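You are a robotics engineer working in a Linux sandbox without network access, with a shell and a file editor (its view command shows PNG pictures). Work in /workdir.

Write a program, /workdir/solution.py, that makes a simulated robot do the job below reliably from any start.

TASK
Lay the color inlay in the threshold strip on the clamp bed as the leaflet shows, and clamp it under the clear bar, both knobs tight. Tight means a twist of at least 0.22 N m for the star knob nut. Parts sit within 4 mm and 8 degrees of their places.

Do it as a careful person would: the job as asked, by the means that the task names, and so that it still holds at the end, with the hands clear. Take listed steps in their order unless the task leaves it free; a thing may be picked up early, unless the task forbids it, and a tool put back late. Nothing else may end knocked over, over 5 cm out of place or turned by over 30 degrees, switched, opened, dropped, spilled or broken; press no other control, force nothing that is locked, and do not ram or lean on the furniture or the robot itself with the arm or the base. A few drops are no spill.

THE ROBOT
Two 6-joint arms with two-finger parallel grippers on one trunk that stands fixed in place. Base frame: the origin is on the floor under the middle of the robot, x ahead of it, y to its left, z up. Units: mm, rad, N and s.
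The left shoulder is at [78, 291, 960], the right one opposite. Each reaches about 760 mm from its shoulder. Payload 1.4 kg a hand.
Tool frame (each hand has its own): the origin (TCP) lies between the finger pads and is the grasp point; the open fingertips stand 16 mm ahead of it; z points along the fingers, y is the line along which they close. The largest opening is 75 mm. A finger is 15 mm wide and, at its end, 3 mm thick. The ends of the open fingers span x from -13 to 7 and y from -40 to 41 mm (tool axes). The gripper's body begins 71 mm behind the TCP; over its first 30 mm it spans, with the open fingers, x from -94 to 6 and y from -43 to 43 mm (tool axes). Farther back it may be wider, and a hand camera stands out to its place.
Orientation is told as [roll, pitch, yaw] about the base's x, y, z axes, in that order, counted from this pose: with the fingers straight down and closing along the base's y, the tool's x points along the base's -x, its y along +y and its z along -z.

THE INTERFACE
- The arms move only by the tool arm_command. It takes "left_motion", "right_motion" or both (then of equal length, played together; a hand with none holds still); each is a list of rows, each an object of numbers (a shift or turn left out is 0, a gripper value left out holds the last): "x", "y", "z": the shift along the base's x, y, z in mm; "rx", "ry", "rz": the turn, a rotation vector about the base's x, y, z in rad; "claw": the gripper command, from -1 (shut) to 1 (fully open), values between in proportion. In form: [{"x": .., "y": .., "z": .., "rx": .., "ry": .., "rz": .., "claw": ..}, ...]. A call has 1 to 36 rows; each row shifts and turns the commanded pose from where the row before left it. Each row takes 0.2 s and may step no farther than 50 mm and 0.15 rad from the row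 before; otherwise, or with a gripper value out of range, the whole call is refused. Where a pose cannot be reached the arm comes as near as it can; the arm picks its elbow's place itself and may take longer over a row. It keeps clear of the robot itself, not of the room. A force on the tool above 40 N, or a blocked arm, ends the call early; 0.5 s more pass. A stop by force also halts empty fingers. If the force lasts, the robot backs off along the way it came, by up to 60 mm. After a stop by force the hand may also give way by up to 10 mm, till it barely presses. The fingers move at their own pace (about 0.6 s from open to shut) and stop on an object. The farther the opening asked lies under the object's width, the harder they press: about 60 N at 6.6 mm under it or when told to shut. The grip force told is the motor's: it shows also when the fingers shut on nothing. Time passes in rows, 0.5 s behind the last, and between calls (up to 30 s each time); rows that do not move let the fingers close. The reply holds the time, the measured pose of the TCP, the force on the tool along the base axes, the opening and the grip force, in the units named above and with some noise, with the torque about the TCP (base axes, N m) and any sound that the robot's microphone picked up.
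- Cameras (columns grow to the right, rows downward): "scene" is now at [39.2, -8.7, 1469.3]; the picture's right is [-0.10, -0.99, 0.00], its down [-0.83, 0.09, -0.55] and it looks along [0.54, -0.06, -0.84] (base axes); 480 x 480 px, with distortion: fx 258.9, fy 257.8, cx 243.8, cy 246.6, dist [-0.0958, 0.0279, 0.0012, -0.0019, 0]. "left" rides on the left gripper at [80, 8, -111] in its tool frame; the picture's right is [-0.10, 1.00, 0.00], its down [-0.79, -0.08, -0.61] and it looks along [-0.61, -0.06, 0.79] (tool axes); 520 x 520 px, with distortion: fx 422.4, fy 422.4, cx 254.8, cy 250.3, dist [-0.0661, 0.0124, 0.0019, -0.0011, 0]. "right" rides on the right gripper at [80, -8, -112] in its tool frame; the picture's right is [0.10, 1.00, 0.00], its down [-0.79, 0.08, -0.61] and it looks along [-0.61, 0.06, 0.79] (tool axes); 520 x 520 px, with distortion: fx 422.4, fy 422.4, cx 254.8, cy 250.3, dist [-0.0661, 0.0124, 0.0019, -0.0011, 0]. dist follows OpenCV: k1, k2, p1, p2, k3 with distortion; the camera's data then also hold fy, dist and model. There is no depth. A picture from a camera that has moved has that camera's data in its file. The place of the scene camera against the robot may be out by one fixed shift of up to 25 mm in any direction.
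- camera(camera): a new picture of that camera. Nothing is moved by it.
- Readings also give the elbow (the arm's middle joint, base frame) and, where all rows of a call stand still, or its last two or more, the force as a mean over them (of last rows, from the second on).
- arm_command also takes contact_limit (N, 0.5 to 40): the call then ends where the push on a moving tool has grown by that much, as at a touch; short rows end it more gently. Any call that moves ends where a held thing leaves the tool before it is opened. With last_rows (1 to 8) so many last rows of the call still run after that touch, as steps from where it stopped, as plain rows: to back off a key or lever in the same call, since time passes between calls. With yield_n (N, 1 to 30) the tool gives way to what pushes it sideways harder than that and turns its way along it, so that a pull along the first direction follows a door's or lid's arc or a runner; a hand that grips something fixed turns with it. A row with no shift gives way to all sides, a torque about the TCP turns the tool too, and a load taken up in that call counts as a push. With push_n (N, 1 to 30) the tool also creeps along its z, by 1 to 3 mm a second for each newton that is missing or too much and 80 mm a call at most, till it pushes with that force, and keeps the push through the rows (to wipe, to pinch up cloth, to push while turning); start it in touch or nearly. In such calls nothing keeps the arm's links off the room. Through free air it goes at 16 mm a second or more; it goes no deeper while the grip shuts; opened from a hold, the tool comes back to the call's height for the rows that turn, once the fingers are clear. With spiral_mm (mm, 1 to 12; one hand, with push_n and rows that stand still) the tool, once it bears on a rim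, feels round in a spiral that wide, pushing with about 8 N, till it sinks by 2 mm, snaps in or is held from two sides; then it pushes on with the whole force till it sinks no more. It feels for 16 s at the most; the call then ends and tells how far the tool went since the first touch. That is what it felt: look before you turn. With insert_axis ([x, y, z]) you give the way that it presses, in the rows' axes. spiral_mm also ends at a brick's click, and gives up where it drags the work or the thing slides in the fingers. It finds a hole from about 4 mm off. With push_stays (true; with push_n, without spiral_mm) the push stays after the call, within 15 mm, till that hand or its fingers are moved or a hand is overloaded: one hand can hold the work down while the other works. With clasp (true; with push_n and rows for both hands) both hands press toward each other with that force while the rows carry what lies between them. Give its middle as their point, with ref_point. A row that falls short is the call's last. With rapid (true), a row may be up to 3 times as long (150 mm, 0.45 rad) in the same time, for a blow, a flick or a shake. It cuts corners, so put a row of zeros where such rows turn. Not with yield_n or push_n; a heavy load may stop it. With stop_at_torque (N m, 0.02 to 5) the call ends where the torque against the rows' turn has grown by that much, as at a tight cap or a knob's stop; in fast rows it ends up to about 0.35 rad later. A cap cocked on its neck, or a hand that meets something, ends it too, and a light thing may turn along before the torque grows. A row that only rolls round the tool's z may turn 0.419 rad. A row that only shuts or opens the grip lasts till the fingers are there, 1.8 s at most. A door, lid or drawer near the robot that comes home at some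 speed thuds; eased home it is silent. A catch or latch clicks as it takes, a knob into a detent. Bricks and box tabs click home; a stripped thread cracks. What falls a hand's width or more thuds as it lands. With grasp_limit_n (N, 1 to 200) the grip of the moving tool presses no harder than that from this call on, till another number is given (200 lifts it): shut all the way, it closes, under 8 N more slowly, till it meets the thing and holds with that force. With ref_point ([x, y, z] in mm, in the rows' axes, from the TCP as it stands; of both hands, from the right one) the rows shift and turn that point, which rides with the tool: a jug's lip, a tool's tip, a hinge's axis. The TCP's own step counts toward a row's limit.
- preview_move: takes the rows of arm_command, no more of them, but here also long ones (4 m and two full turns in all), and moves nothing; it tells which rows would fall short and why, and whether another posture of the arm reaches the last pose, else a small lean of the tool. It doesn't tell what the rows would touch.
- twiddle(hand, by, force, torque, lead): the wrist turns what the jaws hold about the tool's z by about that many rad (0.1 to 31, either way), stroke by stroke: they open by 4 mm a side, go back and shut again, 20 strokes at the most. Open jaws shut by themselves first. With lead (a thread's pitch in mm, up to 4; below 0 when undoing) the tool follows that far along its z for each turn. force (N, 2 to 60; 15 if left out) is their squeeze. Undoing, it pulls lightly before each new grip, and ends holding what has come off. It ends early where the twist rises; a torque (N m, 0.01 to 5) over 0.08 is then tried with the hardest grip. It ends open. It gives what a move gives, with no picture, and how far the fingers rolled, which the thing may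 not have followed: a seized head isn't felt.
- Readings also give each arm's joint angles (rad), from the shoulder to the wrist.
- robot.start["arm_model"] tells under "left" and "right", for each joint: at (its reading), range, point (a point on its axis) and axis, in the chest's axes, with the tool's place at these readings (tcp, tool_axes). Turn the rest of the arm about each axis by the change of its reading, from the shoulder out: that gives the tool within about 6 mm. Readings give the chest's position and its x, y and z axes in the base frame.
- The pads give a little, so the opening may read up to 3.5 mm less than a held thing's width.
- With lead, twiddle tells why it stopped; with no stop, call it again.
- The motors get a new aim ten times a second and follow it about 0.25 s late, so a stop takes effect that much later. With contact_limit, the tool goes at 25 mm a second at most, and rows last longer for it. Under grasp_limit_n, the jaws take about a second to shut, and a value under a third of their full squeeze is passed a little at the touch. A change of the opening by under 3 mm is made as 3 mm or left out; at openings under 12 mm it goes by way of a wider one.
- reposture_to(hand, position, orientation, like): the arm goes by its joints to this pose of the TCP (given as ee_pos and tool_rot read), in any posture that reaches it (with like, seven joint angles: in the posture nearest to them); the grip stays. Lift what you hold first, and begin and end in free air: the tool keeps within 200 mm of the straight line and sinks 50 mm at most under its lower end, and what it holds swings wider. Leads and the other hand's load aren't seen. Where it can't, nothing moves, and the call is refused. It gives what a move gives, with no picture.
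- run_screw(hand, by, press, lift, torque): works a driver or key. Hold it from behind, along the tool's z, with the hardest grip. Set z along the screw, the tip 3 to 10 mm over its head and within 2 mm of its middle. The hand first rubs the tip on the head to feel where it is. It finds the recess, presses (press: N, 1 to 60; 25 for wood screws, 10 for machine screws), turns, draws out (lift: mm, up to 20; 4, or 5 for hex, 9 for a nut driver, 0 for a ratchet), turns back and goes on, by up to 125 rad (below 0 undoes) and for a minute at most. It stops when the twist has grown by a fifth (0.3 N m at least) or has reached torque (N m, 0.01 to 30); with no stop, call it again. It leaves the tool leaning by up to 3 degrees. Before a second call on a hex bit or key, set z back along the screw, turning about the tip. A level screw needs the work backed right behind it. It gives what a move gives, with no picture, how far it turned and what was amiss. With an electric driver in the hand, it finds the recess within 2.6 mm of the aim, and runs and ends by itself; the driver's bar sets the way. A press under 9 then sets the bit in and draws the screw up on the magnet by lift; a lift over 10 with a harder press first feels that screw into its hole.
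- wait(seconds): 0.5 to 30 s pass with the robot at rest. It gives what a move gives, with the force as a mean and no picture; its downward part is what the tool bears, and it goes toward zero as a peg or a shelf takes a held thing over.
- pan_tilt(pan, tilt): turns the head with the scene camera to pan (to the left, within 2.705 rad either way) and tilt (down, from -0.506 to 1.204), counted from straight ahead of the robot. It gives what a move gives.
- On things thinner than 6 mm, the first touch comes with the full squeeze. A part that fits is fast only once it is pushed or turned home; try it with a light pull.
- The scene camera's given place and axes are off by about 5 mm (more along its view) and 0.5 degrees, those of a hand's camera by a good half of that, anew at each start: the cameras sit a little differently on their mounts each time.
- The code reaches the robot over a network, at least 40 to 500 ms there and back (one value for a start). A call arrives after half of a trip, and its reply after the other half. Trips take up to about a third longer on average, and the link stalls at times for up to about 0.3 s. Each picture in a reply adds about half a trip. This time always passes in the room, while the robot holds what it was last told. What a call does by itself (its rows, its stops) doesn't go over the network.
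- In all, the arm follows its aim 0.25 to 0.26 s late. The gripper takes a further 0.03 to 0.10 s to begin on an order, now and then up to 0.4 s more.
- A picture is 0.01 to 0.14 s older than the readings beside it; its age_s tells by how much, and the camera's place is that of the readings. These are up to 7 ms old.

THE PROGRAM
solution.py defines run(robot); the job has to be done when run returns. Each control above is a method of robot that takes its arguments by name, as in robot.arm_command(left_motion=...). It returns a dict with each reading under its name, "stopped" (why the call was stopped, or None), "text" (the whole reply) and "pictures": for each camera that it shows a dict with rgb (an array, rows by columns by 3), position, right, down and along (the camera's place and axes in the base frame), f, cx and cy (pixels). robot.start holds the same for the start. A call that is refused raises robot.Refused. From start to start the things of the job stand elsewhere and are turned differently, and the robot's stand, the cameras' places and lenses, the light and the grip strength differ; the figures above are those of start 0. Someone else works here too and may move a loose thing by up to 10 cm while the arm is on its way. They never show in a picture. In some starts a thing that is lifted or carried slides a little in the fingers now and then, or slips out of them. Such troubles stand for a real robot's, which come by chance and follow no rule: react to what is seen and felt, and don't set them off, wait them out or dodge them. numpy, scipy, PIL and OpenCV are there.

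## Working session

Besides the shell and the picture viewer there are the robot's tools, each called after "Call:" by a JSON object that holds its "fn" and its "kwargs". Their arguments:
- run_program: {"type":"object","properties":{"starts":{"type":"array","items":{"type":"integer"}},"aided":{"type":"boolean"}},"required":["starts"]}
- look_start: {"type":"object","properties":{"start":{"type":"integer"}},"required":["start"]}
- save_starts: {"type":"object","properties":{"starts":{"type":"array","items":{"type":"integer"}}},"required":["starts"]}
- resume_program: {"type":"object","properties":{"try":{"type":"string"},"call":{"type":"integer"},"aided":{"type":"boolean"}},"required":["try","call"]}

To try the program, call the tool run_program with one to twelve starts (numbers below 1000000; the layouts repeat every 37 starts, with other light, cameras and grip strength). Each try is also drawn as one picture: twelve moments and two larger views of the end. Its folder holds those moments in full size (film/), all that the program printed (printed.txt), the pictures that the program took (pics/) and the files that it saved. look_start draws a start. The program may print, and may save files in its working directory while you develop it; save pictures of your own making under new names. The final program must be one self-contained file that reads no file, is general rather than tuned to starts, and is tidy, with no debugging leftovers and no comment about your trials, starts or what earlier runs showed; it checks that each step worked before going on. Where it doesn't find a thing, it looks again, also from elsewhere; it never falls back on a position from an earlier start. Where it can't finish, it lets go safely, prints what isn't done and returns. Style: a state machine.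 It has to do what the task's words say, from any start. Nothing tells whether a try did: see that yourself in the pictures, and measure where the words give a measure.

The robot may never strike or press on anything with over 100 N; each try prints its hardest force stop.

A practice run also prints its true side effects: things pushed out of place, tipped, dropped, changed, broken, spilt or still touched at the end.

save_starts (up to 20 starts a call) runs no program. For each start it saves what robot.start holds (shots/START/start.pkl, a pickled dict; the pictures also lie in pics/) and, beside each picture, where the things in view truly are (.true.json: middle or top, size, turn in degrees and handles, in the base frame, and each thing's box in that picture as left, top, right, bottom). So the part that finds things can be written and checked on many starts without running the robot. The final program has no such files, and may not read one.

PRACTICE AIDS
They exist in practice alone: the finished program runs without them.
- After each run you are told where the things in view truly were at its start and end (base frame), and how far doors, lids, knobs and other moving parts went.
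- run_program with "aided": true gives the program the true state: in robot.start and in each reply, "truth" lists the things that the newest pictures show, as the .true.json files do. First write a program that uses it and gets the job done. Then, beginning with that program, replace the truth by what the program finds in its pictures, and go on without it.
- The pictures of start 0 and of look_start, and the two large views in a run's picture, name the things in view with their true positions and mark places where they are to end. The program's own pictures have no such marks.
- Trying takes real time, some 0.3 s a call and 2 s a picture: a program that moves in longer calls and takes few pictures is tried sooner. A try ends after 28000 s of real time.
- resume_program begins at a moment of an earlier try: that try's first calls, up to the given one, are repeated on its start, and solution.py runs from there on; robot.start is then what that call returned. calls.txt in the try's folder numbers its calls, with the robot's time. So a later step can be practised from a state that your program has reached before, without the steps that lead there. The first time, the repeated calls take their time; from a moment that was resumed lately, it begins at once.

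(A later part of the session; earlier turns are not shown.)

```bash
cd /workdir && cat src/82_clasp.py src/70_plan.py
```

```text
# ----------------------------------------------------------------- the bar behind the bed

def leftward(bar):
    """The bar's pose with its x to the left, so that its y points toward the robot."""
    return bar.T if bar.T[1, 0] > 0 else bar.T @ HALF_TURN


def find_again(bench, bar, arms):
    """Makes sure with the hands' cameras that the bar is where it was, and measures it anew."""
    T = refit_slab([bench.look(arm) for arm in arms], BAR, bar.T, bench.covers([bar]), 14, 0.45)
    bar.forget()
    if T is None:
        raise Setback("the bar is not where it was")
    bar.T = T


class Tow:
    """One stroke of shut fingers that brings the bar to where it is easier to take.

    Hooked over its far edge, they draw it near and in line with the bed. Once it is, they push it
    by its end toward the middle between the arms. At its near end they merely swivel it, which is
    done only if it is needed to get any grip at all. Where earlier strokes have jammed is avoided.
    """

    HOOK = 12.0

    def __init__(self, bench, bar, needed, jams):
        self.bench, self.bar, self.cost, self.start, self.jams = bench, bar, np.inf, leftward(bar), jams
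        self.hooks = (-120, -90) * bool(needed) + (-45, 0, 40, 80, 120)
        yaws, rolls = degrees(-180, 165, 15), degrees(0, 70, 5)
        R = attitude(yaws[:, None], 0.0, rolls)
        for (first, last, force, extra), arm in itertools.product(self.strokes(), bench.arms):
            ends = [pose(point - FINGER_LENGTH * R[..., 2], R) for point in (first, last)]
            costs = [posture_cost(arm, poses) + 3 * rolls for poses in ends]
            for cost, poses, obstacles in zip(costs, ends, (bench.obstacles(), bench.obstacles([bar]))):
                if (can := np.isfinite(cost)).any():
                    cost[can] += room_cost(hand_room(arm, shifted(poses[can], 3 * UP), 0, obstacles))
            total = costs[0].min(axis=1) + costs[1].min(axis=1) + extra
            total += 8 * sum(np.linalg.norm(jam - first) < 45 for jam in jams)
            if total.min() < self.cost:
                yaw, self.cost, self.arm, self.force = total.argmin(), total.min(), arm, force
                self.first, self.last = (poses[yaw, cost[yaw].argmin()] for poses, cost in zip(ends, costs))
        log("tow", self.cost, *([self.arm.name, describe(self.first), self.first[:3, 3], describe(self.last), self.last[:3, 3]] if np.isfinite(self.cost) else []))  #dbg

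    def strokes(self):
        """Where the fingertips might start and end, with which force, and how much less that would be worth.

        Strokes that tip the bar over the board's edge are kept short, lest its raised end ride up on the bed.
        """
        T, (length, width, height) = self.start, BAR_SIZE
        left, right = apply(T, np.outer((1, -1), (length / 2, 0, 0)))[:, 0]
        on_table = T[2, 3] < TABLE + 2
        line = BOARD_HIGH[0] + width / 2 if on_table else np.clip(min(left, right), 80, 112)
        if max(left, right) > line + 25:
            for along in self.hooks:
                first = apply(T, (along * np.sign(left - right), -width / 2 - self.HOOK, height - 1))
                last = np.array([line + width / 2 + self.HOOK, first[1], TABLE * on_table + height - 1])
                if first[0] > BOARD_HIGH[0] + width / 2 and not on_table:
                    last[0] = max(last[0], first[0] - max(min(left, right) - 80, 20))
                if first[0] > last[0] + 12:
                    yield first, last, -2.5 * UP, 5 * (along <= 0) + abs(along - 70) / 60
            return
        aside = np.mean([apply(arm.model.base, shoulder(arm.side))[1] for arm in self.bench.arms]) - T[1, 3]
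        slides = np.sign(aside) * np.arange(10, min(abs(aside), 150), 10)
        room = clearance(T @ pose(np.outer(slides, (1, 0, 0))), BAR.surface, self.bench.bodies([self.bar])) if len(slides) else []
        for slide in slides[np.cumprod(np.greater(room, 5)) > 0][3:][::-3]:
            first = apply(T, (-np.sign(slide) * (length / 2 + 14), 0, 6))
            yield first, first + (slide + 7 * np.sign(slide)) * T[:3, 0], -0.3 * UP, -abs(slide) / 20

    def draw(self):
        bench, arm, bar = self.bench, self.arm, self.bar
        bench.use(arm)
        bench.travel(arm, raised(self.first, 60), FULL_OPENING)
        find_again(bench, bar, [arm])
        first = shifted(self.first, bar.T[:3, 3] - self.start[:3, 3])
        arm.set_opening(0, 30)
        arm.settle(shifted(first, 12 * UP), 1.5)
        arm.press(first, self.force)
        bar.forget()
        stroke = offset(self.last, first)
        way, length = unit(stroke[:3] * (1, 1, 0)), np.linalg.norm(stroke[:2])
        most_lag = 7 + 15 * abs(way[1])
        for T in nudged(first, np.outer(np.linspace(0, 1, 2 + int(1.3 * length / most_lag))[1:], stroke)):
            if arm.press(T, self.force, 4)[:3] @ way < -most_lag:
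                self.jams.append(apply(arm.tool, FINGER_LENGTH * UP))
                break
        log("  towed", show(offset(arm.tool, self.last)), self.jams)  #dbg
        arm.relax()
        arm.move(shifted(arm.tool, 50 * UP - 6 * way), 8)


class Clasp:
    """Brings the bar to the board's front, pressed end to end between the shut fingers of both hands.

    It serves where the bar lies too far off for one hand to close across it. The hands lean out to
    get there and may come more upright on the way back, so that the bar lands on an edge and settles.
    """

    FORCE, GAP, HIGH = 7.0, 9.0, STUD_TOP + 32

    def __init__(self, bench, planner):
        self.bench, self.bar = bench, planner.thing
        self.roll = math.atan2(*leftward(self.bar)[2, 1:3])
        self.cost, options = np.inf, [self.holds_at_rest(arm) for arm in bench.arms]
        places = planner.stage_places()[:, 6] + abs(np.array(STAGE)[:, 1] - self.bar.middle[1] / 2) / 90
        for place, roll in itertools.product(cheapest(places, 7), np.minimum(self.roll + degrees(0, 36, 12), 0.85)):
            landing = pose(STAGE[place] + (6 + 15 * abs(math.sin(roll))) * UP, rot_y(roll) @ rot_z(math.pi / 2)) @ pose(-BAR.middle)
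            costs = [cost + self.cost_along(arm, self.way(landing)[3:], holds, -1) for arm, (holds, cost) in zip(bench.arms, options)]
            cost = max(cost.min() for cost in costs) + 2 * abs(roll) + places[place] - places.min()
            if cost < self.cost:
                self.cost, self.landing = cost, landing
                self.holds = [holds[cost.argmin()] for (holds, _), cost in zip(options, costs)]
        log("clasp", self.cost, *([self.landing[:3, 3], np.degrees(tilt(self.landing)), [describe(h) for h in self.holds]] if np.isfinite(self.cost) else []))  #dbg

    def way(self, landing):
        """The bar's poses: at rest, just lifted, high up, over the bed, high in front, landed."""
        start = leftward(self.bar)
        level = pose(start[:3, 3], rot_z(heading(start)) @ rot_x(self.roll))
        high, front = (shifted(T, (self.HIGH - T[2, 3]) * UP) for T in (level, landing))
        return np.array([start, shifted(start, 25 * UP), high, nudged(high, offset(front, high) / 2), front, landing])

    def cost_along(self, arm, way, holds, low):
        """For each hold: the worst posture on the way, and how cramped it is at the way's low pose."""
        poses = way[:, None] @ holds
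        cost = posture_cost(arm, poses).max(axis=0)
        if (can := np.isfinite(cost)).any():
            for gap in (0, self.GAP):
                cost[can] += room_cost(hand_room(arm, poses[low, can] @ pose((-gap, 0, 0)), 0, self.bench.obstacles([self.bar]))) / 4
        return cost

    def holds_at_rest(self, arm):
        """Poses, in the bar's frame, at which a hand lays its fingers' edges flat against its end; and their costs."""
        R = attitude(0.0, 0.0, degrees(-65, 65, 2.5))
        at = (BAR_SIZE[0] / 2 + FINGER_EDGE, 0, 2) - fingertips(R, BAR_SIZE[2] - 2) * (0, 1, 1)
        holds = pose(R=rot_z(math.pi * (arm.side > 0))) @ pose(at, R)
        return holds, self.cost_along(arm, self.way(np.eye(4))[:3], holds, 0)

    def beside(self, T, hold, height):
        return raised(T @ hold @ pose((-self.GAP, 0, 0)), height)

    def lead(self, start, end, forces=(FORCE, FORCE), gaps=(0, 0)):
        """Leads both hands with the bar from one pose to another, while their force and their gap to its ends change.

        Returns the bar's middle, and whether the hands are as far apart as the bar is long.
        """
        shares = np.r_[0, eased(max(10, int(distance(end, start)[0] / 9)))]
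        poses = nudged(start, np.outer(shares, offset(end, start)))
        force, gap = between(*np.transpose([forces, gaps]), shares).T
        parts = {}
        for arm, hold in zip(self.bench.arms, self.holds):
            inward = arm.side * poses[:, :3, 0]
            parts[arm] = arm.way_along(shifted(poses @ hold, -gap[:, None] * inward), force[:, None] * inward)
        play(parts, 2)
        left, right = (apply(arm.tool @ inverse(hold), BAR.middle) for arm, hold in zip(self.bench.arms, self.holds))
        log("  clasp", *[show(offset(arm.tool, end @ hold)) for arm, hold in zip(self.bench.arms, self.holds)])  #dbg
        return (left + right) / 2, (left - right) @ end[:3, 0] > -3 * self.FORCE

    def carry(self):
        bench, bar = self.bench, self.bar
        for arm, hold in zip(bench.arms, self.holds):
            bench.travel(arm, self.beside(leftward(bar), hold, 60), FULL_OPENING)
        find_again(bench, bar, bench.arms)
        for arm, hold in zip(bench.arms, self.holds):
            arm.set_opening(0, 30)
            arm.settle(self.beside(leftward(bar), hold, 22), 2.0)
            arm.press(self.beside(leftward(bar), hold, 0))
        find_again(bench, bar, bench.arms)
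        way = self.way(self.landing)
        bar.forget()
        self.lead(way[0], way[0], (0, self.FORCE), (self.GAP, 0))
        for start, end in zip(way, way[1:]):
            bar.last_place, held = self.lead(start, end)
            [peek(bench, arm) for arm in bench.arms[:1]]  #dbg
            if not held:
                break
        self.lead(end, end, (self.FORCE, 0), (0, self.GAP))
        for arm, hold in zip(bench.arms, self.holds):
            arm.move(self.beside(end, hold, 50), 8, FULL_OPENING)
        if not held:
            raise Setback("the bar slipped from between the hands")


# ----------------------------------------------------------------- planning grips

LEANS = degrees(-54, 48, 6)
FINGER_PROFILE = np.array([(x, 0, z) for z in np.arange(FINGER_LENGTH, -20, -1.0)
                           for x in np.arange(FINGER_EDGE, np.interp(z, (-36, 12.4, 17), (-51, -7.5, -6.5)) - 0.1, -0.5)])
STROKE, HOVER = math.radians(120), 20.0
STAGE = [np.array((x, y, 0.0)) for x in (-122, -145, -98) for y in range(-180, 181, 45)]

Grips = collections.namedtuple("Grips", "T opening cost fit_to_lay swung")
Plan = collections.namedtuple("Plan", "cost arm T opening swung")


def raised(T, height):
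    """A hand's pose backed off square to its closing axis."""
    return shifted(T, height * unit(UP - T[..., :3, 1] * T[..., 2:3, 1]))


def finger_end(lean):
    """The middle of what a leaning finger covers with its last 7 mm, at the height of its lowest point."""
    points = FINGER_PROFILE @ attitude(0, lean).T
    bottom = points[:, 2].min()
    covered = points[points[:, 2] < bottom + 7, 0]
    return (covered.min() + covered.max()) / 2, 0, bottom


FINGER_ENDS = np.array([finger_end(lean) for lean in LEANS])


def fingertips(R, depth):
    """For each attitude of the shut fingers: the middle of their last few mm, at the height of their lowest point."""
    tips = apply(pose(R=R), finger_points(0.0))
    bottom = tips[..., 2:].min(axis=1)
    touch = tips[..., 2:] < bottom[:, None] + depth
    return np.c_[(tips[..., :2] * touch).sum(axis=1) / touch.sum(axis=1), bottom]


def posture_cost(arm, poses, margin=0.08):
    """Least for postures with the elbow bent, the wrist off its stops and a good view; infinite out of reach."""
    q, reachable = arm.model.joints(poses, margin)
    near_stop = np.maximum(0.25 - np.minimum(q - JOINT_LOW, JOINT_HIGH - q), 0).sum(axis=-1)
    cost = 3 * np.maximum(1.05 - q[..., 2], 0) + 15 * np.maximum(0.85 - q[..., 2], 0) + 2 * np.maximum(q[..., 2] - 2.4, 0) + 3 * near_stop
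    grazing = np.maximum(0.7 + poses[..., 2, :3] @ unit(15 * UP - arm.mount[:3, 3]), 0)
    return np.where(reachable, cost + 4 * grazing + 2 * (1 + poses[..., 2, 2]), np.inf)


def grips(thing):
    """Hand poses that close on the thing where it lies, flush with its sides or askew, so that it swings flush."""
    kind, found = thing.kind, []
    cloud = apply(thing.T, kind.rim[::2])

    def widths(levels):
        local = apply(inverse(levels), cloud)
        return 2 * np.where(abs(local[..., 0]) < 18, abs(local[..., 1]), 0).max(axis=1)

    for jaw in kind.jaws:
        x, y, z = thing.T[:3, :3] @ jaw.axis
        flip, lean, skew, slant, shift, depth = grid((1, -1), range(len(LEANS)), np.radians(jaw.skews),
                                                     np.radians((0, 10, -10, 20, -20)), jaw.shifts, (-1.5, 0.2, 3))
        roll = flip * np.arcsin(np.clip(z, -1, 1)) + slant
        bite = jaw.half_height + depth - 17 * abs(np.sin(slant))
        keep = (abs(roll) < 0.85) & (bite > 3) & ((skew == 0) & (slant == 0) | (shift == 0) | kind.long)
        flip, lean, skew, slant, shift, depth, roll, bite = (a[keep] for a in (flip, lean, skew, slant, shift, depth, roll, bite))
        yaw = np.arctan2(-flip * x, flip * y)
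        level = pose(apply(thing.T, jaw.centre + np.outer(shift, (1, 0, 0))), rot_z(yaw + skew) @ rot_x(roll))
        T = level @ pose(-FINGER_ENDS[lean] - np.outer(depth, UP), attitude(0, LEANS[lean]))
        width = in_batches(widths, level, 500)
        cost = 3 * abs(skew) + 4 * abs(slant) + 0.3 * abs(np.minimum(bite, 9.5) - 6.25) + (not jaw.fit_to_lay)
        cost += abs(shift) / 50 + (shift / 70) ** 4
        fit_to_lay = jaw.fit_to_lay & (abs(slant) < 0.2) & ((skew == 0) | kind.long)
        swung = level @ inverse(pose(level[:, :3, 3], rot_z(yaw) @ rot_x(roll - slant))) @ thing.T
        found.append((T, np.minimum(width + 12, FULL_OPENING), cost, fit_to_lay, swung))
    return Grips(*(np.concatenate(column) for column in zip(*found)))


def hand_room(arm, poses, openings, obstacles):
    """The least distance of the hand from the obstacles, for each pose and its opening."""
    room, openings = np.zeros(len(poses)), np.broadcast_to(np.ceil(np.divide(openings, 3)) * 3, len(poses))
    for opening in np.unique(openings):
        room[openings == opening] = clearance(poses[openings == opening], hand_points(arm, opening), obstacles)
    return room


def room_cost(room, least=0.8):
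    return np.where(room > least, 0.5 * np.maximum(2.5 - room, 0), np.inf)


def worst_within(cost, steps):
    """For costs round a circle, along the first axis: the greatest on the way clockwise from each."""
    return np.max([np.roll(cost, k, axis=0) for k in range(steps + 1)], axis=0)


def cheapest(cost, count):
    order = np.argsort(cost)[:count]
    return order[np.isfinite(cost[order])]


class Planner:
    """Chooses hands and grips that bring a thing to its goal, by way of the board's front if need be."""

    def __init__(self, bench, thing, goal):
        self.bench, self.thing, self.kind, self.goal = bench, thing, thing.kind, goal
        self.goals = goal @ pose(R=rot_z(np.arange(0, math.tau - 0.1, math.radians(15) if self.kind is KNOB else self.kind.period)))
        self.tried, self.onward = [], None

    def laying(self, arm, in_hand):
        """For each pose of the thing in the hand: the cost of laying it down at the goal, and which goal that is.

        A grip that is only planned has to leave some spare for how it will really turn out.
        """
        poses, spare = self.goals[:, None] @ inverse(in_hand), float(arm.held is None)
        cost = posture_cost(arm, poses, 0.04 + 0.06 * spare)
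        if self.kind is KNOB:
            cost = np.minimum(worst_within(cost, 8), worst_within(cost, 5) + 2.5)
        cost[~arm.model.joints(shifted(poses, 45 * UP), 0.02 + 0.05 * spare)[1]] = np.inf
        cost[:, abs(inverse(in_hand)[:, 0, 3]) > 100 - 8 * spare] = np.inf
        if self.kind in PIECES:
            cost[:, apply(inverse(in_hand), [HEEL])[:, 0, 2] < 7 + 3 * spare] = np.inf
        width = 2 * abs(apply(in_hand[0], self.kind.rim)[:, 1]).max() if self.kind is KNOB else 2 * self.kind.corners[:, 1].max()
        neighbours = [thing for thing in self.bench.inlaid() if thing is not self.thing and self.kind in PIECES]
        can = np.isfinite(cost)
        if can.any():
            obstacles = self.bench.obstacles([self.thing, *neighbours])
            cost[can] += room_cost(hand_room(arm, poses[can], min(width, 40 if self.kind is KNOB else 99) + 6, obstacles), spare - 1)
        if neighbours and can.any():
            bodies = [(thing.kind.solids[0], thing.T) for thing in neighbours]
            cost[can] += 0.8 * np.clip(0.5 - clearance(poses[can], finger_points(PIECE_WIDTH - 4), bodies), 0, 2.5)
            cost[can] += room_cost(hand_room(arm, poses[can], PIECE_WIDTH + 6, bodies))
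        return cost.min(axis=0), self.goals[cost.argmin(axis=0)]

    def stage_places(self):
        """Free places at the board's front, and the cost of going on from each at each heading."""
        yaws = degrees(0, 345, 15)
        poses = pose(np.array(STAGE)[:, None], rot_z(yaws))
        room = clearance(poses, self.kind.surface + 2 * UP, self.bench.bodies([self.thing]) + [(BED, np.eye(4))])
        cost = np.where(room > 14, np.maximum(45 - room, 0) / 15, np.inf)
        cost[off_board(apply(poses, self.kind.corners)).max(axis=-1) > -3] = np.inf
        if self.onward is None:
            upright = Thing(self.kind)
            upright.T = np.eye(4)
            options, self.onward = grips(upright), np.full(cost.shape, 8.0)
            use = options.fit_to_lay & (options.T[:, 2, 2] < -0.8) & (options.cost < 1.2)
            for arm in self.bench.arms:
                laying = self.laying(arm, inverse(options.T[use]) @ options.swung[use])[0] + options.cost[use]
                for k in cheapest(laying, 24):
                    self.onward = np.minimum(self.onward, laying[k] + posture_cost(arm, poses @ options.T[use][k]))
        return cost + self.onward

    def staging(self, arm, in_hand):
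        """For each pose of the thing in the hand: the cost of putting it down at the front, and the hand's pose for that."""
        places = self.stage_places()
        attitudes = attitude(*grid(degrees(-180, 165, 15), degrees(-42, 42, 14), degrees(-45, 45, 15)))
        best_cost, best_pose = np.full(len(in_hand), np.inf), np.zeros_like(in_hand)
        R = attitudes[:, None] @ in_hand[:, :3, :3]
        tip = np.arccos(np.clip(R[..., 2, 2], -1, 1))
        righting = rot_exp(unit(np.cross(R[..., 2], UP)) * np.where(tip < 0.2, tip, 0)[..., None])
        R, hand = righting @ R, righting @ attitudes[:, None]
        tip = np.where(tip < 0.2, 0, tip)
        turn = np.rint(np.degrees(np.arctan2(R[..., 1, 0] - R[..., 0, 1], R[..., 0, 0] + R[..., 1, 1])) / 15).astype(int) % 24
        grip = (R @ (inverse(in_hand)[:, :3, 3] - self.kind.middle)[..., None])[..., 0]
        grip[..., 2] -= lowest(R, self.kind.corners - self.kind.middle)
        fall = np.maximum(1.5 - grip[..., 2] - lowest(hand, finger_points(40)), 0)
        grip[..., 2] += fall
        own = 4 * tip + 6 * logistic(10 * (tip - 0.85)) + 0.3 * fall
        for place in cheapest(places.min(axis=1), 6):
            reach = posture_cost(arm, pose(STAGE[place] + 15 * UP, attitudes))
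            cost = own + reach[:, None] + places[place][turn]
            for _ in range(3):
                k, n = cost.argmin(axis=0), np.arange(len(in_hand))
                poses = pose(STAGE[place] + grip[k, n], hand[k, n])
                total = cost[k, n] - np.where(np.isfinite(cost[k, n]), reach[k], 0) + posture_cost(arm, poses)
                total += room_cost(hand_room(arm, poses, 45, self.bench.obstacles([self.thing])), 0.2)
                better = total < best_cost
                best_cost[better], best_pose[better] = total[better], poses[better]
                cost[k, n] = np.inf
        return best_cost, best_pose

    def swing_cost(self, swung):
        """A long thing that swings in the grip may brush the bed's side or the leaflet's foot, but nothing loose."""
        cost = np.where(clearance(swung, self.kind.surface, self.bench.bodies([self.thing])) > 3, 0, np.inf)
        for solid, most in ((BED_SIDES, 8), (LEAFLET, 30)):
            depth = np.maximum(-clearance(swung, self.kind.rim, [(solid, np.eye(4))]), 0)
            cost += np.where(depth < most, depth / 5, np.inf)
        return np.where(abs(swung - self.thing.T).max(axis=(1, 2)) < 0.01, 0, cost)

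    def pick(self, hovering=None):
        """The best grip on the thing where it lies, or None; a hand that hovers over it is preferred."""
        options, plans, candidates = grips(self.thing), [], []
        obstacles, in_hand = self.bench.obstacles([self.thing]), inverse(options.T) @ options.swung
        for arm in self.bench.arms:
            margin = 0.03 if arm is hovering else 0.08
            cost = options.cost + posture_cost(arm, options.T, margin)
            cost[~arm.model.joints(raised(options.T, 45), margin / 2)[1]] = np.inf
            if hovering:
                cost += np.minimum(np.linalg.norm(offset(options.T, arm.tool)[:, 3:], axis=1), 1) if arm is hovering else 1
            for tried in self.tried:
                cost += 2.0 * (np.linalg.norm(offset(options.T, tried) * (0.03, 0.03, 0.03, 1, 1, 1), axis=1) < 0.4)
            some = cheapest(cost, 700)
            if len(some):
                cost[some] += room_cost(hand_room(arm, options.T[some], options.opening[some], obstacles))
                if self.kind.long:
                    cost[some] += self.swing_cost(options.swung[some])
                some = some[cheapest(cost[some], 700)]
                candidates.append((arm, some, cost))
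                direct = some[options.fit_to_lay[some]][:250]
                if len(direct):
                    total = cost[direct] + self.laying(arm, in_hand[direct])[0]
                    plans.append((total.min(), arm, direct[total.argmin()]))
        if min([plan[0] for plan in plans], default=np.inf) > 4:
            for arm, some, cost in candidates:
                some = some[:: 1 + len(some) // 90]
                if len(some):
                    total = 2.5 + cost[some] + self.staging(arm, in_hand[some])[0]
                    plans.append((total.min(), arm, some[total.argmin()]))
        cost, arm, k = min(plans, key=lambda plan: plan[0], default=(np.inf, None, None))
        return Plan(cost, arm, options.T[k], options.opening[k], options.swung[k]) if np.isfinite(cost) else None
```

```bash
cd /workdir && ls runs | tail -30 && grep -n -A200 "STATE TIGHTEN" runs/037_start12/dbg.txt | grep -v "^[0-9]*-     move" | head -120
```

```text
034_start11
035_start0
035_start10
035_start16
035_start17
035_start4
035_start6
035_start7
035_start9
036_start0
036_start10
036_start16
036_start17
036_start4
036_start6
036_start7
036_start9
037_start0
037_start10
037_start12
037_start13
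037_start14
037_start16
037_start2
037_start4
037_start6
037_start7
037_start8
037_start9
038_start14
866:STATE TIGHTEN None call 729 t=1558 cpu=110 rss=1168
867-screw left 3.44 -36.0 -20.0 40.0
868-screw right 1.65 -30.0 10.0 70.0
869-look 140 left (0.95, 108) at [ -4.6 160.7 112.3] moved [ 0.1 -0.1 -0.1 -0.1  0.   0. ]
872-  twist 59.94 -28.25 [-0.1 -0.7 -1.6 -0.1 -0.   0.4] 0.07 34.0
873-  twist 59.83 -60.0 [-0.4 -1.5 -1.5  0.1  0.1  0.2] 0.05 34.0
874-  twist 59.62 -60.0 [ 0.4 -2.9 -1.5  0.2  0.   0.3] 0.09 34.0
876-  twist 59.41 -60.0 [ 0.3 -3.1 -0.5 -0.3 -0.6  0.7] 0.05 34.0
878-  twist 59.21 -60.0 [ 0.7 -3.6 -0.9  0.2  0.   0.3] 0.06 34.2
879-  twist 59.0 -60.0 [ 0.4 -2.9  1.  -0.3 -0.   0.2] 0.05 34.2
881-  twist 58.79 -60.0 [ 0.7 -3.5  0.9 -0.  -0.3  0. ] 0.02 34.0
883-  twist 58.58 -60.0 [ 0.3 -2.3  0.4  0.7 -0.1  0. ] 0.01 34.0
885-  twist 58.37 -60.0 [-0.5 -1.7  1.6  0.4 -0.   0.6] 0.05 33.8
886-  twist 58.16 -60.0 [ 0.5 -3.3  0.8 -0.1 -0.4  0.3] 0.06 33.8
888-  twist 57.96 -60.0 [ 0.5 -2.8  0.2  0.1 -0.   0. ] 0.06 34.0
889-  twist 57.75 -60.0 [ 0.7 -3.5 -0.  -0.1 -0.1  0.5] 0.01 34.0
891-  twist 57.54 -60.0 [ 0.3 -2.3 -0.1  0.2 -0.1  0.5] 0.02 34.0
892-  twist 57.33 -60.0 [ 0.6 -2.5  1.5  0.3 -0.2 -0.4] 0.08 34.0
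894-  twist 57.12 -60.0 [-0.9 -0.7 -1.7  0.6  0.1  0.2] 0.06 34.0
895-  twist 56.91 -60.0 [-0.  -2.3 -1.5 -0.4 -0.4  0.6] 0.09 34.0
897-  twist 56.71 -60.0 [ 0.2 -2.8  0.1 -0.3 -0.4  0.8] 0.05 34.2
899-  twist 56.5 -60.0 [-0.  -2.1  0.2  0.3  0.1 -0.1] 0.05 34.2
900-  twist 56.29 -60.0 [ 0.5 -2.9 -1.2 -0.2  0.1  0. ] 0.01 34.2
902-  twist 56.08 -60.0 [-1.  -0.5 -2.9  0.7 -0.1  0. ] 0.06 34.2
904-  twist 55.87 -60.0 [-0.8 -1.3  0.8  0.2 -0.1  0.7] 0.04 34.2
906-  twist 55.66 -60.0 [-1.1 -1.6 -1.5  0.2  0.1  0.7] 0.02 34.2
908-  twist 55.46 -60.0 [ 0.1 -1.9  0.6  0.2 -0.1 -0. ] 0.04 34.3
910-look 141 right (0.94, 269) at [  -4.7 -160.3  113.5] moved [ 0.5 -0.7  0.4 -0.1 -0.  -0.1]
913-  twist 60.01 52.23 [ 0.4 -1.  -1.8  0.1  0.   0.7] 0.01 34.0
914-  twist 59.62 -60.0 [-0.3 -0.4 -1.5  1.   0.3 -0.4] 0.01 34.0
915-  twist 59.21 -60.0 [-0.2 -1.1 -1.   0.8  0.2 -0.4] 0.01 34.2
916-  twist 58.79 -60.0 [ 0.1 -2.2 -0.6  0.3 -0.1 -0. ] -0.01 34.3
917-  twist 58.37 -60.0 [-0.  -2.2  1.2  0.1 -0.1 -0. ] -0.04 34.2
918-  twist 57.96 -60.0 [-0.  -2.2 -0.4  0.5 -0.  -0.2] 0.02 34.2
919-  twist 57.54 -60.0 [-0.7 -0.8  0.4  0.5  0.1  0.2] 0.03 34.0
921-  twist 57.12 -60.0 [-1.2  0.3 -0.8  1.2  0.3 -0.4] 0.02 34.0
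922-  twist 56.71 -60.0 [-0.1 -2.  -1.2  0.8  0.4 -0.1] -0.03 34.2
923-  twist 56.29 -60.0 [ 0.  -1.4  0.2  0.8  0.4 -0.4] 0.06 34.2
924-  twist 55.87 -60.0 [ 0.7 -3.7  0.4  0.7 -0.  -0.9] -0.06 34.2
925-  twist 55.46 -60.0 [-0.5 -1.8  0.5  0.5  0.3  0.1] -0.02 34.3
927-  twist 55.04 -60.0 [-1.1 -1.2 -0.6  1.   0.2 -0.4] -0.01 34.2
928-  twist 54.62 -60.0 [-0.2 -1.7 -0.9  0.9  0.3 -0. ] 0.06 34.2
929-  twist 54.21 -60.0 [-0.5 -1.7 -2.2  0.9  0.4 -0.4] 0.0 34.2
931-  twist 54.1 30.0 [-1.3 -2.5 -1.9  0.2  0.2  0.9] 0.01 34.2
932-  twist 54.0 0.0 [-1.9 -1.  -1.7  0.   0.9  0.7] 0.03 34.2
933-  twist 53.89 -30.0 [-2.  -0.4 -1.6  0.6  0.8  0.4] 0.03 34.2
934-  twist 53.79 -60.0 [-1.5 -0.5 -1.3  1.1  0.5  0. ] 0.03 34.2
935-  twist 53.69 30.0 [ 0.2 -1.6  0.7 -0.1  0.   0.6] 0.0 34.2
936-  twist 53.58 0.0 [-0.1 -0.9  0.4 -0.1  0.3  0.5] 0.02 34.2
937-  twist 53.48 -30.0 [-0.3 -1.   1.   0.1  0.4  0.1] 0.03 34.2
938-  twist 53.37 -60.0 [-0.9 -1.1  0.8  0.6  0.3  0.4] 0.0 34.2
939-  twist 53.27 30.0 [ 0.7 -1.9 -0.3  0.1  0.   1. ] 0.04 34.2
940-  twist 53.16 0.0 [ 0.3 -1.6 -0.6  0.1  0.3  1.1] 0.0 34.2
941-  twist 53.06 -30.0 [ 0.  -1.6 -0.4  0.5  0.6  1. ] 0.13 34.2
942-  twist 52.96 -60.0 [-0.6 -1.5 -0.2  1.   1.   1.4] 0.38 34.2
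943-  twist 52.94 55.0 [ 0.2  0.7  0.   0.8 -0.7  2.1] 0.27 34.2
944-  twist 53.03 80.0 [-0.   1.1 -0.2 -0.1  0.5 -0.9] -0.06 34.2
946-  twist 53.36 55.0 [ 0.5  1.5 -0.5 -0.6 -0.4  0.3] -0.07 34.2
948-look 142 left (0.99, 75) at [ -5.4 155.4 106.7] moved [ 0.2 -0.4 -0.3 -0.   0.1 -0. ]
953-  twist 55.43 -8.0 [ 0.7 -0.9  1.   0.2 -0.2  0.7] 0.07 34.2
954-  twist 55.25 -60.0 [ 0.3 -2.9  0.9 -0.3 -0.3  0. ] 0.08 34.2
955-  twist 55.04 -60.0 [-0.3 -2.2 -0.3  0.4  0.4  0.4] 0.06 34.2
956-  twist 54.83 -60.0 [ 0.1 -2.8  0.4  0.3  0.2  0.4] 0.03 34.0
958-  twist 54.62 -60.0 [-0.9 -1.5 -1.8  0.4 -0.3  0. ] 0.06 34.2
960-  twist 54.41 -60.0 [-0.7 -1.8  0.5  0.4  0.   0.6] 0.06 34.0
962-  twist 54.21 -60.0 [-0.3 -2.3  1.7  0.1  0.   0.5] 0.07 34.2
964-  twist 54.1 -30.0 [-1.6 -1.1 -2.1  0.4  0.3  0.5] 0.08 34.2
965-  twist 54.0 -60.0 [-1.  -0.3 -1.9  0.4  0.2 -0.2] 0.05 34.2
967-  twist 53.89 -30.0 [-0.4 -1.2 -0.   0.3  0.2  0.6] 0.09 34.2
968-  twist 53.79 -60.0 [-0.4 -1.4  0.6  0.6  0.2  0.2] 0.12 34.2
970-  twist 53.69 -30.0 [-0.5 -1.3 -1.6  0.2 -0.   0.9] 0.09 34.2
971-  twist 53.58 -60.0 [-0.3 -1.5 -1.2  0.3  0.   0.7] 0.14 34.2
973-  twist 53.48 -30.0 [-0.8 -1.2 -0.5  0.2  0.4  1.6] 0.21 34.2
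974-  twist 53.44 -42.0 [-0.9 -1.  -0.5  0.2  0.3  1.8] 0.22 34.2
975-  twist 53.39 -54.0 [ 0.3  0.1 -0.4  0.4  1.1  4.9] 0.95 35.4
976-  twist 53.38 -59.0 [ 0.3  2.6 -0.   0.6  1.1  5.1] 0.94 35.5
978-look 143 right (0.41, 98) at [  -7.1 -158.1  104.8] moved [0. 0. 0. 0. 0. 0.]
981-SETBACK the knob is not on its stud
982-STATE RECOVER None call 1104 t=2299 cpu=112 rss=1168
984-STATE CHOOSE None call 1111 t=2309 cpu=112 rss=1168
985-STATE FIND ('knob', 1) call 1111 t=2309 cpu=112 rss=1168
986-look 144 right (0.45, 99) at [-129.3 -155.2  234.3] moved [0. 0. 0. 0. 0. 0.]
987-  found knob 13.36 [ -32.  -144.    52.9] -12.54 1.39
988-STATE TAKE ('knob', 1) call 1113 t=2312 cpu=130 rss=1168
989-plan knob right 1.58 y107 l-18 r-1 [ -31.1 -148.4   72.5] 46.58
990-look 145 right (0.37, 96) at [ -36.6 -143.8  119.4] moved [0. 0. 0. 0. 0. 0.]
991-SETBACK the knob is not where it was
992-STATE RECOVER ('knob', 1) call 1115 t=2335 cpu=157 rss=1168
993-STATE CHOOSE ('knob', 1) call 1117 t=2364 cpu=157 rss=1168
994-STATE FIND ('knob', 1) call 1117 t=2364 cpu=157 rss=1168
995-look 146 right (0.33, 97) at [-125.4 -157.2  247.5] moved [0. 0. 0. 0. 0. 0.]
996-  found knob 13.21 [ -32.8 -145.1   53.1] 47.2 0.77
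997-STATE TAKE ('knob', 1) call 1119 t=2369 cpu=167 rss=1168
998-plan knob right 1.69 y107 l-18 r-1 [ -31.7 -149.4   72.7] 46.58
999-look 147 right (0.39, 101) at [ -36.  -144.1  120.9] moved [0. 0. 0. 0. 0. 0.]
1000-SETBACK the knob is not where it was
1001-STATE RECOVER ('knob', 1) call 1121 t=2384 cpu=193 rss=1168
1002-STATE CHOOSE ('knob', 1) call 1123 t=2412 cpu=193 rss=1168
1003-STATE FIND ('knob', 1) call 1123 t=2412 cpu=193 rss=1168
1004-look 148 right (0.36, 103) at [-126.9 -157.1  248. ] moved [0. 0. 0. 0. 0. 0.]
1005-  found knob 13.91 [ -32.8 -144.2   53.1] -12.84 0.75
1006-STATE TAKE ('knob', 1) call 1125 t=2416 cpu=199 rss=1168
1007-plan knob right 1.71 y107 l-18 r-1 [ -31.7 -148.5   72.7] 46.58
1008-look 149 right (0.38, 98) at [ -35.9 -142.4  119.8] moved [0. 0. 0. 0. 0. 0.]
1009-SETBACK the knob is not where it was
1010-STATE RECOVER ('knob', 1) call 1127 t=2427 cpu=230 rss=1168
1011-STATE CHOOSE ('knob', 1) call 1129 t=2460 cpu=230 rss=1168
1012-STATE FIND ('knob', 1) call 1129 t=2460 cpu=230 rss=1168
1013-look 150 right (0.37, 108) at [-127.1 -156.8  249.4] moved [0. 0. 0. 0. 0. 0.]
1014-  found knob 13.71 [ -32.9 -145.2   53.1] 167.07 0.77
1015-STATE TAKE ('knob', 1) call 1131 t=2464 cpu=236 rss=1168
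1016-plan knob right 1.69 y107 l-18 r-1 [ -31.9 -149.5   72.7] 46.58
1017-look 151 right (0.36, 93) at [ -37.6 -145.4  120.2] moved [0. 0. 0. 0. 0. 0.]
1018-SETBACK the knob is not where it was
1019-STATE RECOVER ('knob', 1) call 1133 t=2476 cpu=261 rss=1168
1020-STATE CHOOSE ('knob', 1) call 1135 t=2503 cpu=261 rss=1168
1021-STATE FIND ('knob', 1) call 1135 t=2503 cpu=261 rss=1168
1022-look 152 right (0.36, 103) at [-127.2 -156.4  248.2] moved [0. 0. 0. 0. 0. 0.]
1023-  found knob 13.55 [ -32.9 -143.9   53.1] -12.37 0.8
1024-STATE TAKE ('knob', 1) call 1137 t=2508 cpu=267 rss=1168
```

```bash
cd /workdir && grep -A200 "STATE TIGHTEN" runs/037_start2/dbg.txt | grep -v "^     move" | head -90; cat dev/debug.py; cat dev/snap.py; cat dev/build.sh
```

```text
STATE TIGHTEN None call 848 t=1866 cpu=131 rss=1320
screw left 0.04 -12.0 -40.0 70.0
screw right 0.38 -12.0 20.0 70.0
look 190 left (0.97, 116) at [ -3.4 153.3 113.5] moved [ 0.1 -0.1 -0.1 -0.  -0.   0. ]
  twist 59.86 -7.75 [-0.1  0.4 -0.  -0.1  0.1  0.4] 0.03 34.0
  twist 59.5 -110.0 [-0.6  0.6  0.1  0.1 -0.1  0.4] 0.05 34.0
  twist 59.08 -110.0 [-0.8  1.7 -0.4  0.2  0.1  0.5] 0.06 34.0
  twist 58.67 -110.0 [ 0.   0.6  1.8  0.2 -0.   0.3] 0.01 34.0
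  twist 58.25 -110.0 [-0.   1.7  1.6  0.2 -0.1  0.9] 0.08 34.0
  twist 57.83 -110.0 [ 0.   1.7  0.8  0.3 -0.1  0.5] 0.05 34.0
  twist 57.42 -110.0 [-0.5  1.6 -0.5 -0.1  0.1  0.6] 0.04 34.0
  twist 57.0 -110.0 [ 0.   2.4 -0.6  0.7 -0.3  0.7] -0.01 34.0
  twist 56.58 -110.0 [ 0.5  2.5  1.1  0.3 -0.4  0.6] 0.03 34.0
  twist 56.17 -110.0 [ 0.1  2.3 -1.   0.3 -0.4  0.6] 0.0 34.0
  twist 55.75 -110.0 [-0.7  0.2  1.3 -0.4 -0.2  0.8] 0.07 34.0
  twist 55.33 -110.0 [-0.1  1.7  0.2  0.1 -0.2  0.4] 0.04 34.0
look 191 right (1.0, 216) at [   0.4 -157.7  113.3] moved [ 0.  -0.3 -0.1 -0.  -0.  -0. ]
  twist 60.01 52.83 [-1.8 -2.  -4.8 -0.5  0.4  0.3] 0.05 34.0
  twist 59.66 -50.0 [-2.   2.6 -4.9  0.5  0.8  0.2] 0.03 34.0
  twist 59.24 -50.0 [-1.1  2.  -2.   0.1  0.2  0.7] -0.01 34.0
  twist 58.82 -50.0 [-1.4  2.1 -1.6  0.1  0.2  0.5] 0.05 34.0
  twist 58.41 -50.0 [-0.5  1.3 -1.4 -0.2 -0.   0.2] 0.0 34.0
  twist 57.99 -50.0 [-1.1  1.1 -0.3  0.1 -0.3  0.3] 0.02 34.0
  twist 57.57 -50.0 [-0.7  0.9 -0.3  0.   0.1  0.4] 0.05 34.0
  twist 57.16 -50.0 [-1.3  1.8 -1.4  0.2 -0.1  0.6] -0.03 34.0
  twist 56.74 -50.0 [-1.2  1.8 -0.8  0.2 -0.1  0.8] 0.02 34.0
  twist 56.32 -50.0 [-1.7  2.3 -0.8  0.3  0.4  0.4] 0.02 34.0
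  twist 55.91 -50.0 [-1.6  2.3 -1.4  0.2 -0.1  0.3] -0.02 34.0
  twist 55.49 -50.0 [-0.5  0.4 -0.3  0.1 -0.1  0.5] 0.01 34.0
  twist 55.07 -50.0 [-1.3  1.2 -2.5  0.3 -0.3  0.4] 0.05 34.0
  twist 54.66 -50.0 [-1.7  2.5 -3.8  0.2 -0.3  0.6] 0.06 34.0
  twist 54.24 -50.0 [-0.8  1.  -0.3  0.1 -0.1  0.4] 0.06 34.0
  twist 54.14 40.0 [-1.9  0.1  0.4  0.1  0.3  0.4] 0.07 34.0
  twist 54.03 10.0 [-1.4 -0.4  0.6  0.3  0.4  0.5] 0.08 34.0
  twist 53.93 -20.0 [-1.7  0.8  0.6  0.5  0.3  0.2] 0.02 34.0
  twist 53.82 -50.0 [-1.3  1.3  0.3  0.5  0.2  0.4] 0.05 34.0
  twist 53.72 40.0 [-0.6  1.   2.2 -0.1 -0.2  0.5] 0.0 34.0
  twist 53.62 10.0 [-0.3  0.1  2.  -0.1  0.   0.3] 0.01 34.0
  twist 53.51 -20.0 [-0.2  0.2  1.8 -0.1 -0.4  0.4] 0.09 34.0
  twist 53.41 -50.0 [-0.6  0.2  2.1 -0.1 -0.3  0.6] -0.01 34.0
  twist 53.3 40.0 [-0.3  1.3  0.6  0.2 -0.1  0.5] 0.04 34.0
  twist 53.2 10.0 [ 0.1  0.1  0.3  0.2 -0.4  0.5] 0.03 34.0
  twist 53.1 -20.0 [ 0.1 -0.   0.7  0.1 -0.3  1.8] 0.16 34.0
  twist 53.05 -32.0 [-0.1  0.3  0.7 -0.1 -0.3  2.3] 0.27 34.0
  twist 53.04 -37.0 [-0.2  0.4  0.6 -0.2 -0.3  2.6] 0.34 34.0
  twist 53.45 83.0 [ 0.7 -0.4  0.8 -0.2 -0.1 -0.4] -0.04 34.0
look 192 left (0.98, 80) at [ -8.6 149.5 108.9] moved [-0.1 -0.4 -0.1 -0.1  0.   0. ]
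  twist 55.31 2.0 [ 0.8  0.3 -0.   0.3 -0.1  0.5] 0.04 34.0
  twist 54.92 -110.0 [-0.2  0.8  0.2 -0.1 -0.1  0.4] 0.02 34.0
  twist 54.5 -110.0 [-0.4  1.5  0.2 -0.  -0.2  0.7] 0.06 34.0
  twist 54.08 -110.0 [ 0.1  2.5 -1.1  0.1 -0.3  0.7] 0.05 34.0
  twist 53.98 -20.0 [ 0.4  1.7  1.1 -0.3  0.   0.5] 0.01 34.0
  twist 53.88 -50.0 [ 0.  -0.   1.4 -0.3 -0.1  0.5] 0.09 34.0
  twist 53.77 -80.0 [-0.2 -0.   1.5 -0.3 -0.2  0.6] 0.08 34.0
  twist 53.67 -110.0 [-0.5  0.9  1.5 -0.2 -0.2  0.5] 0.0 34.0
  twist 53.56 -20.0 [-0.5  0.8 -1.3  0.1  0.2  1.2] 0.12 34.0
  twist 53.46 -50.0 [-0.5 -0.8 -0.5 -0.   0.   7.9] 1.19 34.8
  twist 53.44 -55.0 [ 0.1 -1.4 -0.7 -0.2 -0.2  9.2] 1.39 35.1
look 193 right (0.87, 200) at [   3.2 -159.8  106.6] moved [ 0.2 -0.7 -0.3 -0.   0.1  0.1]
  twist 53.43 75.0 [-0.2 -1.1  0.5 -0.2  0.1  2.2] 0.35 34.0
  twist 53.38 63.0 [-0.1 -1.5  0.5 -0.3  0.1  3.5] 0.53 34.0
  twist 53.37 58.0 [-0.4 -1.5  0.4 -0.2 -0.1  4.5] 0.7 34.0
look 194 left (0.95, 75) at [ -7.4 149.9 106.9] moved [ 0.2 -0.2 -0.1 -0.1 -0.   0. ]
  twist 53.41 -3.0 [-0.3 -1.1 -0.1 -0.1  0.   6.5] 0.94 37.0
  twist 53.4 -8.0 [ 0.5 -1.9 -0.1 -0.4 -0.1  8.1] 1.26 37.4
STATE RETIRE None call 1135 t=2516 cpu=134 rss=1320


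import pickle, time as _time
VIEWS = []
_LOG = []
np.set_printoptions(precision=1, suppress=True, linewidth=200)
def log(*a):
    if not _LOG: _LOG.append(open("dbg.txt", "w"))
    print(*[round(float(x), 2) if isinstance(x, (float, np.floating)) else x for x in a], file=_LOG[0], flush=True)
def show(x):
    return np.r_[x[:3], np.degrees(x[3:])]
def record(view, name, arm=None):
    d = dict(name=name, rgb=view.image.astype(np.uint8), T=view.T.copy(), told=view.told, focal=view.focal, centre=view.centre, dist=view.dist, free=np.packbits(view.free))
    if arm is not None:
        d.update(tool=arm.tool, mount=arm.mount, opening=arm.opening, q=arm.q, base=arm.model.base, pinned=view.pinned)
    view.index = len(VIEWS)
    VIEWS.append(None)
    with open("views.pkl", "ab") as f: pickle.dump(d, f)
TAG=['']
def trace(arm, r):
    if not hasattr(arm,'aim'): return
    n=arm.name
    d=dict(name=n, tag=TAG[0], call=_N[0], aim=arm.aim, q=arm.q, j=np.delete(r[n+'_joint angles'],2), sag=arm.lag.sag, drag=arm.lag.drag, friction=arm.lag.friction, F=np.array(r[n+'_wrist_force']), M=arm.moment, opening=arm.opening, tool=arm.tool, text=r['text'] if TAG[0] else '')
    with open("trace.pkl","ab") as f: pickle.dump(d,f)
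def describe(T):
    y=T[:3,1]; yaw=np.arctan2(-y[0],y[1]); roll=np.arcsin(y[2]); z=(rot_z(yaw)@rot_x(roll)).T@T[:3,2]
    return 'y%d l%d r%d'%tuple(np.rint(np.degrees([yaw,np.arctan2(-z[0],-z[2]),roll])))

_N=[0,0.0]
import resource
def CALLS(): return "call %d t=%d" % tuple(_N) + " cpu=%d rss=%d" % (_time.process_time(), resource.getrusage(resource.RUSAGE_SELF).ru_maxrss/1024)
class Counted:
    def __init__(self, robot): self._r=robot; self.start=robot.start; self.Refused=robot.Refused
    def __getattr__(self, name):
        def f(**k):
            r=getattr(self._r,name)(**k); _N[0]+=1; _N[1]=r.get("t",_N[1])
            if r.get("sound") or "sound" in r["text"].lower() and "none" not in r["text"].lower().split("sound")[1][:12]: log("   SOUND", r["text"].lower().split("sound")[1][:90].replace("\n"," | "))
            odd=[l for l in r["text"].split("\n") if l and not l.startswith(("t:","left_","right_","chest","head","left joints","right joints","stops so far","stopped in"))]
            if odd and name=="arm_command": log("   TEXT",odd)
            if r.get("stopped"): log("   STOPPED", r["stopped"])
            return r
        return f
def run(robot):
    Job(Counted(robot)).run()

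def snapshot(job, state):
    if state.name not in ("CHOOSE","LAY","TAKE","FETCH","RECOVER","FIND","TIGHTEN"): return
    b=job.bench; ix=lambda t: None if t is None else b.things.index(t)
    d=dict(state=state.name, inspected=job.inspected, crowded=job.crowded, red=b.bed_redness, light=b.light, things=[{k:v for k,v in t.__dict__.items() if k!="kind"} for t in b.things],
           done=[(STEPS.index(s),ix(t)) for s,t in job.done.items()], step=job.step and STEPS.index(job.step), thing=ix(job.thing), arm=job.arm and job.arm.name,
           arms=[dict(model=a.model.__dict__, lag=a.lag.__dict__, held=ix(a.held), own={k:v for k,v in a.__dict__.items() if k not in("robot","model","lag","held")}) for a in b.arms])
    with open("snaps.pkl","ab") as f: pickle.dump((_N[0],d),f)
def restore(robot, blob):
    import base64, zlib
    n,d=pickle.loads(zlib.decompress(base64.b64decode(blob))); _N[0]=n
    robot=Counted(robot); st=dict(robot.start); st["pictures"]={k:robot._r.camera(camera=k)["pictures"][k] for k in ("left","right")}; robot.start=st; _N[0]+=2
    job=Job(robot); b=job.bench; b.bed_redness,b.light=d["red"],d.get("light") or {k:(w,w@TINT-0.02,240.) for k,w in d["wood"].items()}
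    for t,x in zip(b.things,d["things"]): t.__dict__.update(x)
    for a,x in zip(b.arms,d["arms"]):
        a.model.__dict__.update(x["model"]); a.lag.__dict__.update(x["lag"]); a.__dict__.update(x["own"]); a.held=None if x["held"] is None else b.things[x["held"]]
        if a.name==d["arm"]: job.arm=a
    job.surveyed=True; job.crowded=d.get("crowded",True); job.inspected=d.get("inspected",True)
    job.done={STEPS[s]:b.things[t] for s,t in d["done"]}
    for s,t in job.done.items():
        if s.kind is STRIP: t.T=pose(t.T[:3,3],rot_z(heading(t.T)))
        if s.kind in PIECES: t.seat=s.kind.seats[s.place]; t.T=job.worker.strip.T@t.seat
    if d["step"] is not None:
        job.step=STEPS[d["step"]]; job.thing=b.things[d["thing"]]; job.planner=Planner(b,job.thing,job.worker.place_of(*job.step))
    return job, State[d["state"]]
PEEK=[False]
def peek(bench, arm):
    if not PEEK[0]: return
    r=bench.robot.camera(camera=arm.name); v=View(r["pictures"][arm.name]); v.T=arm.tool@arm.mount; v.pinned=False; record(v,arm.name,arm)
    log("  peek",len(VIEWS)-1,[(t["centre"],t["yaw"],t["tilt"]) for t in r.get("truth",[]) if "bar" in t["name"]])
# usage: snap.py RUN CALL -> dev/_snap.py (SNAP blob + run that resumes the job); without CALL lists snapshots
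import pickle,sys,zlib,base64
S=[]
with open('/workdir/runs/'+sys.argv[1]+'/snaps.pkl','rb') as f:
    while True:
        try: S.append(pickle.load(f))
        except EOFError: break
if len(sys.argv)<3: print([(n,d['state'],d['step']) for n,d in S])
else:
    s=[x for x in S if x[0]==int(sys.argv[2])][0]
    open('/workdir/dev/_snap.py','w').write('\nSNAP=%r\ndef run(robot):\n    job,state=restore(robot,SNAP); job.run(state)\n'%base64.b64encode(zlib.compress(pickle.dumps(s))))
#!/bin/bash
# usage: build.sh final | build.sh [extra files]
cd /workdir
if [ "$1" = final ]; then cat src/*.py | grep -v '#dbg$' > solution.py; else cat src/*.py dev/debug.py "$@" > solution.py; fi
python3 -c "compile(open('solution.py').read(),'s','exec')" && wc -l solution.py
python3 dev/lint.py
```

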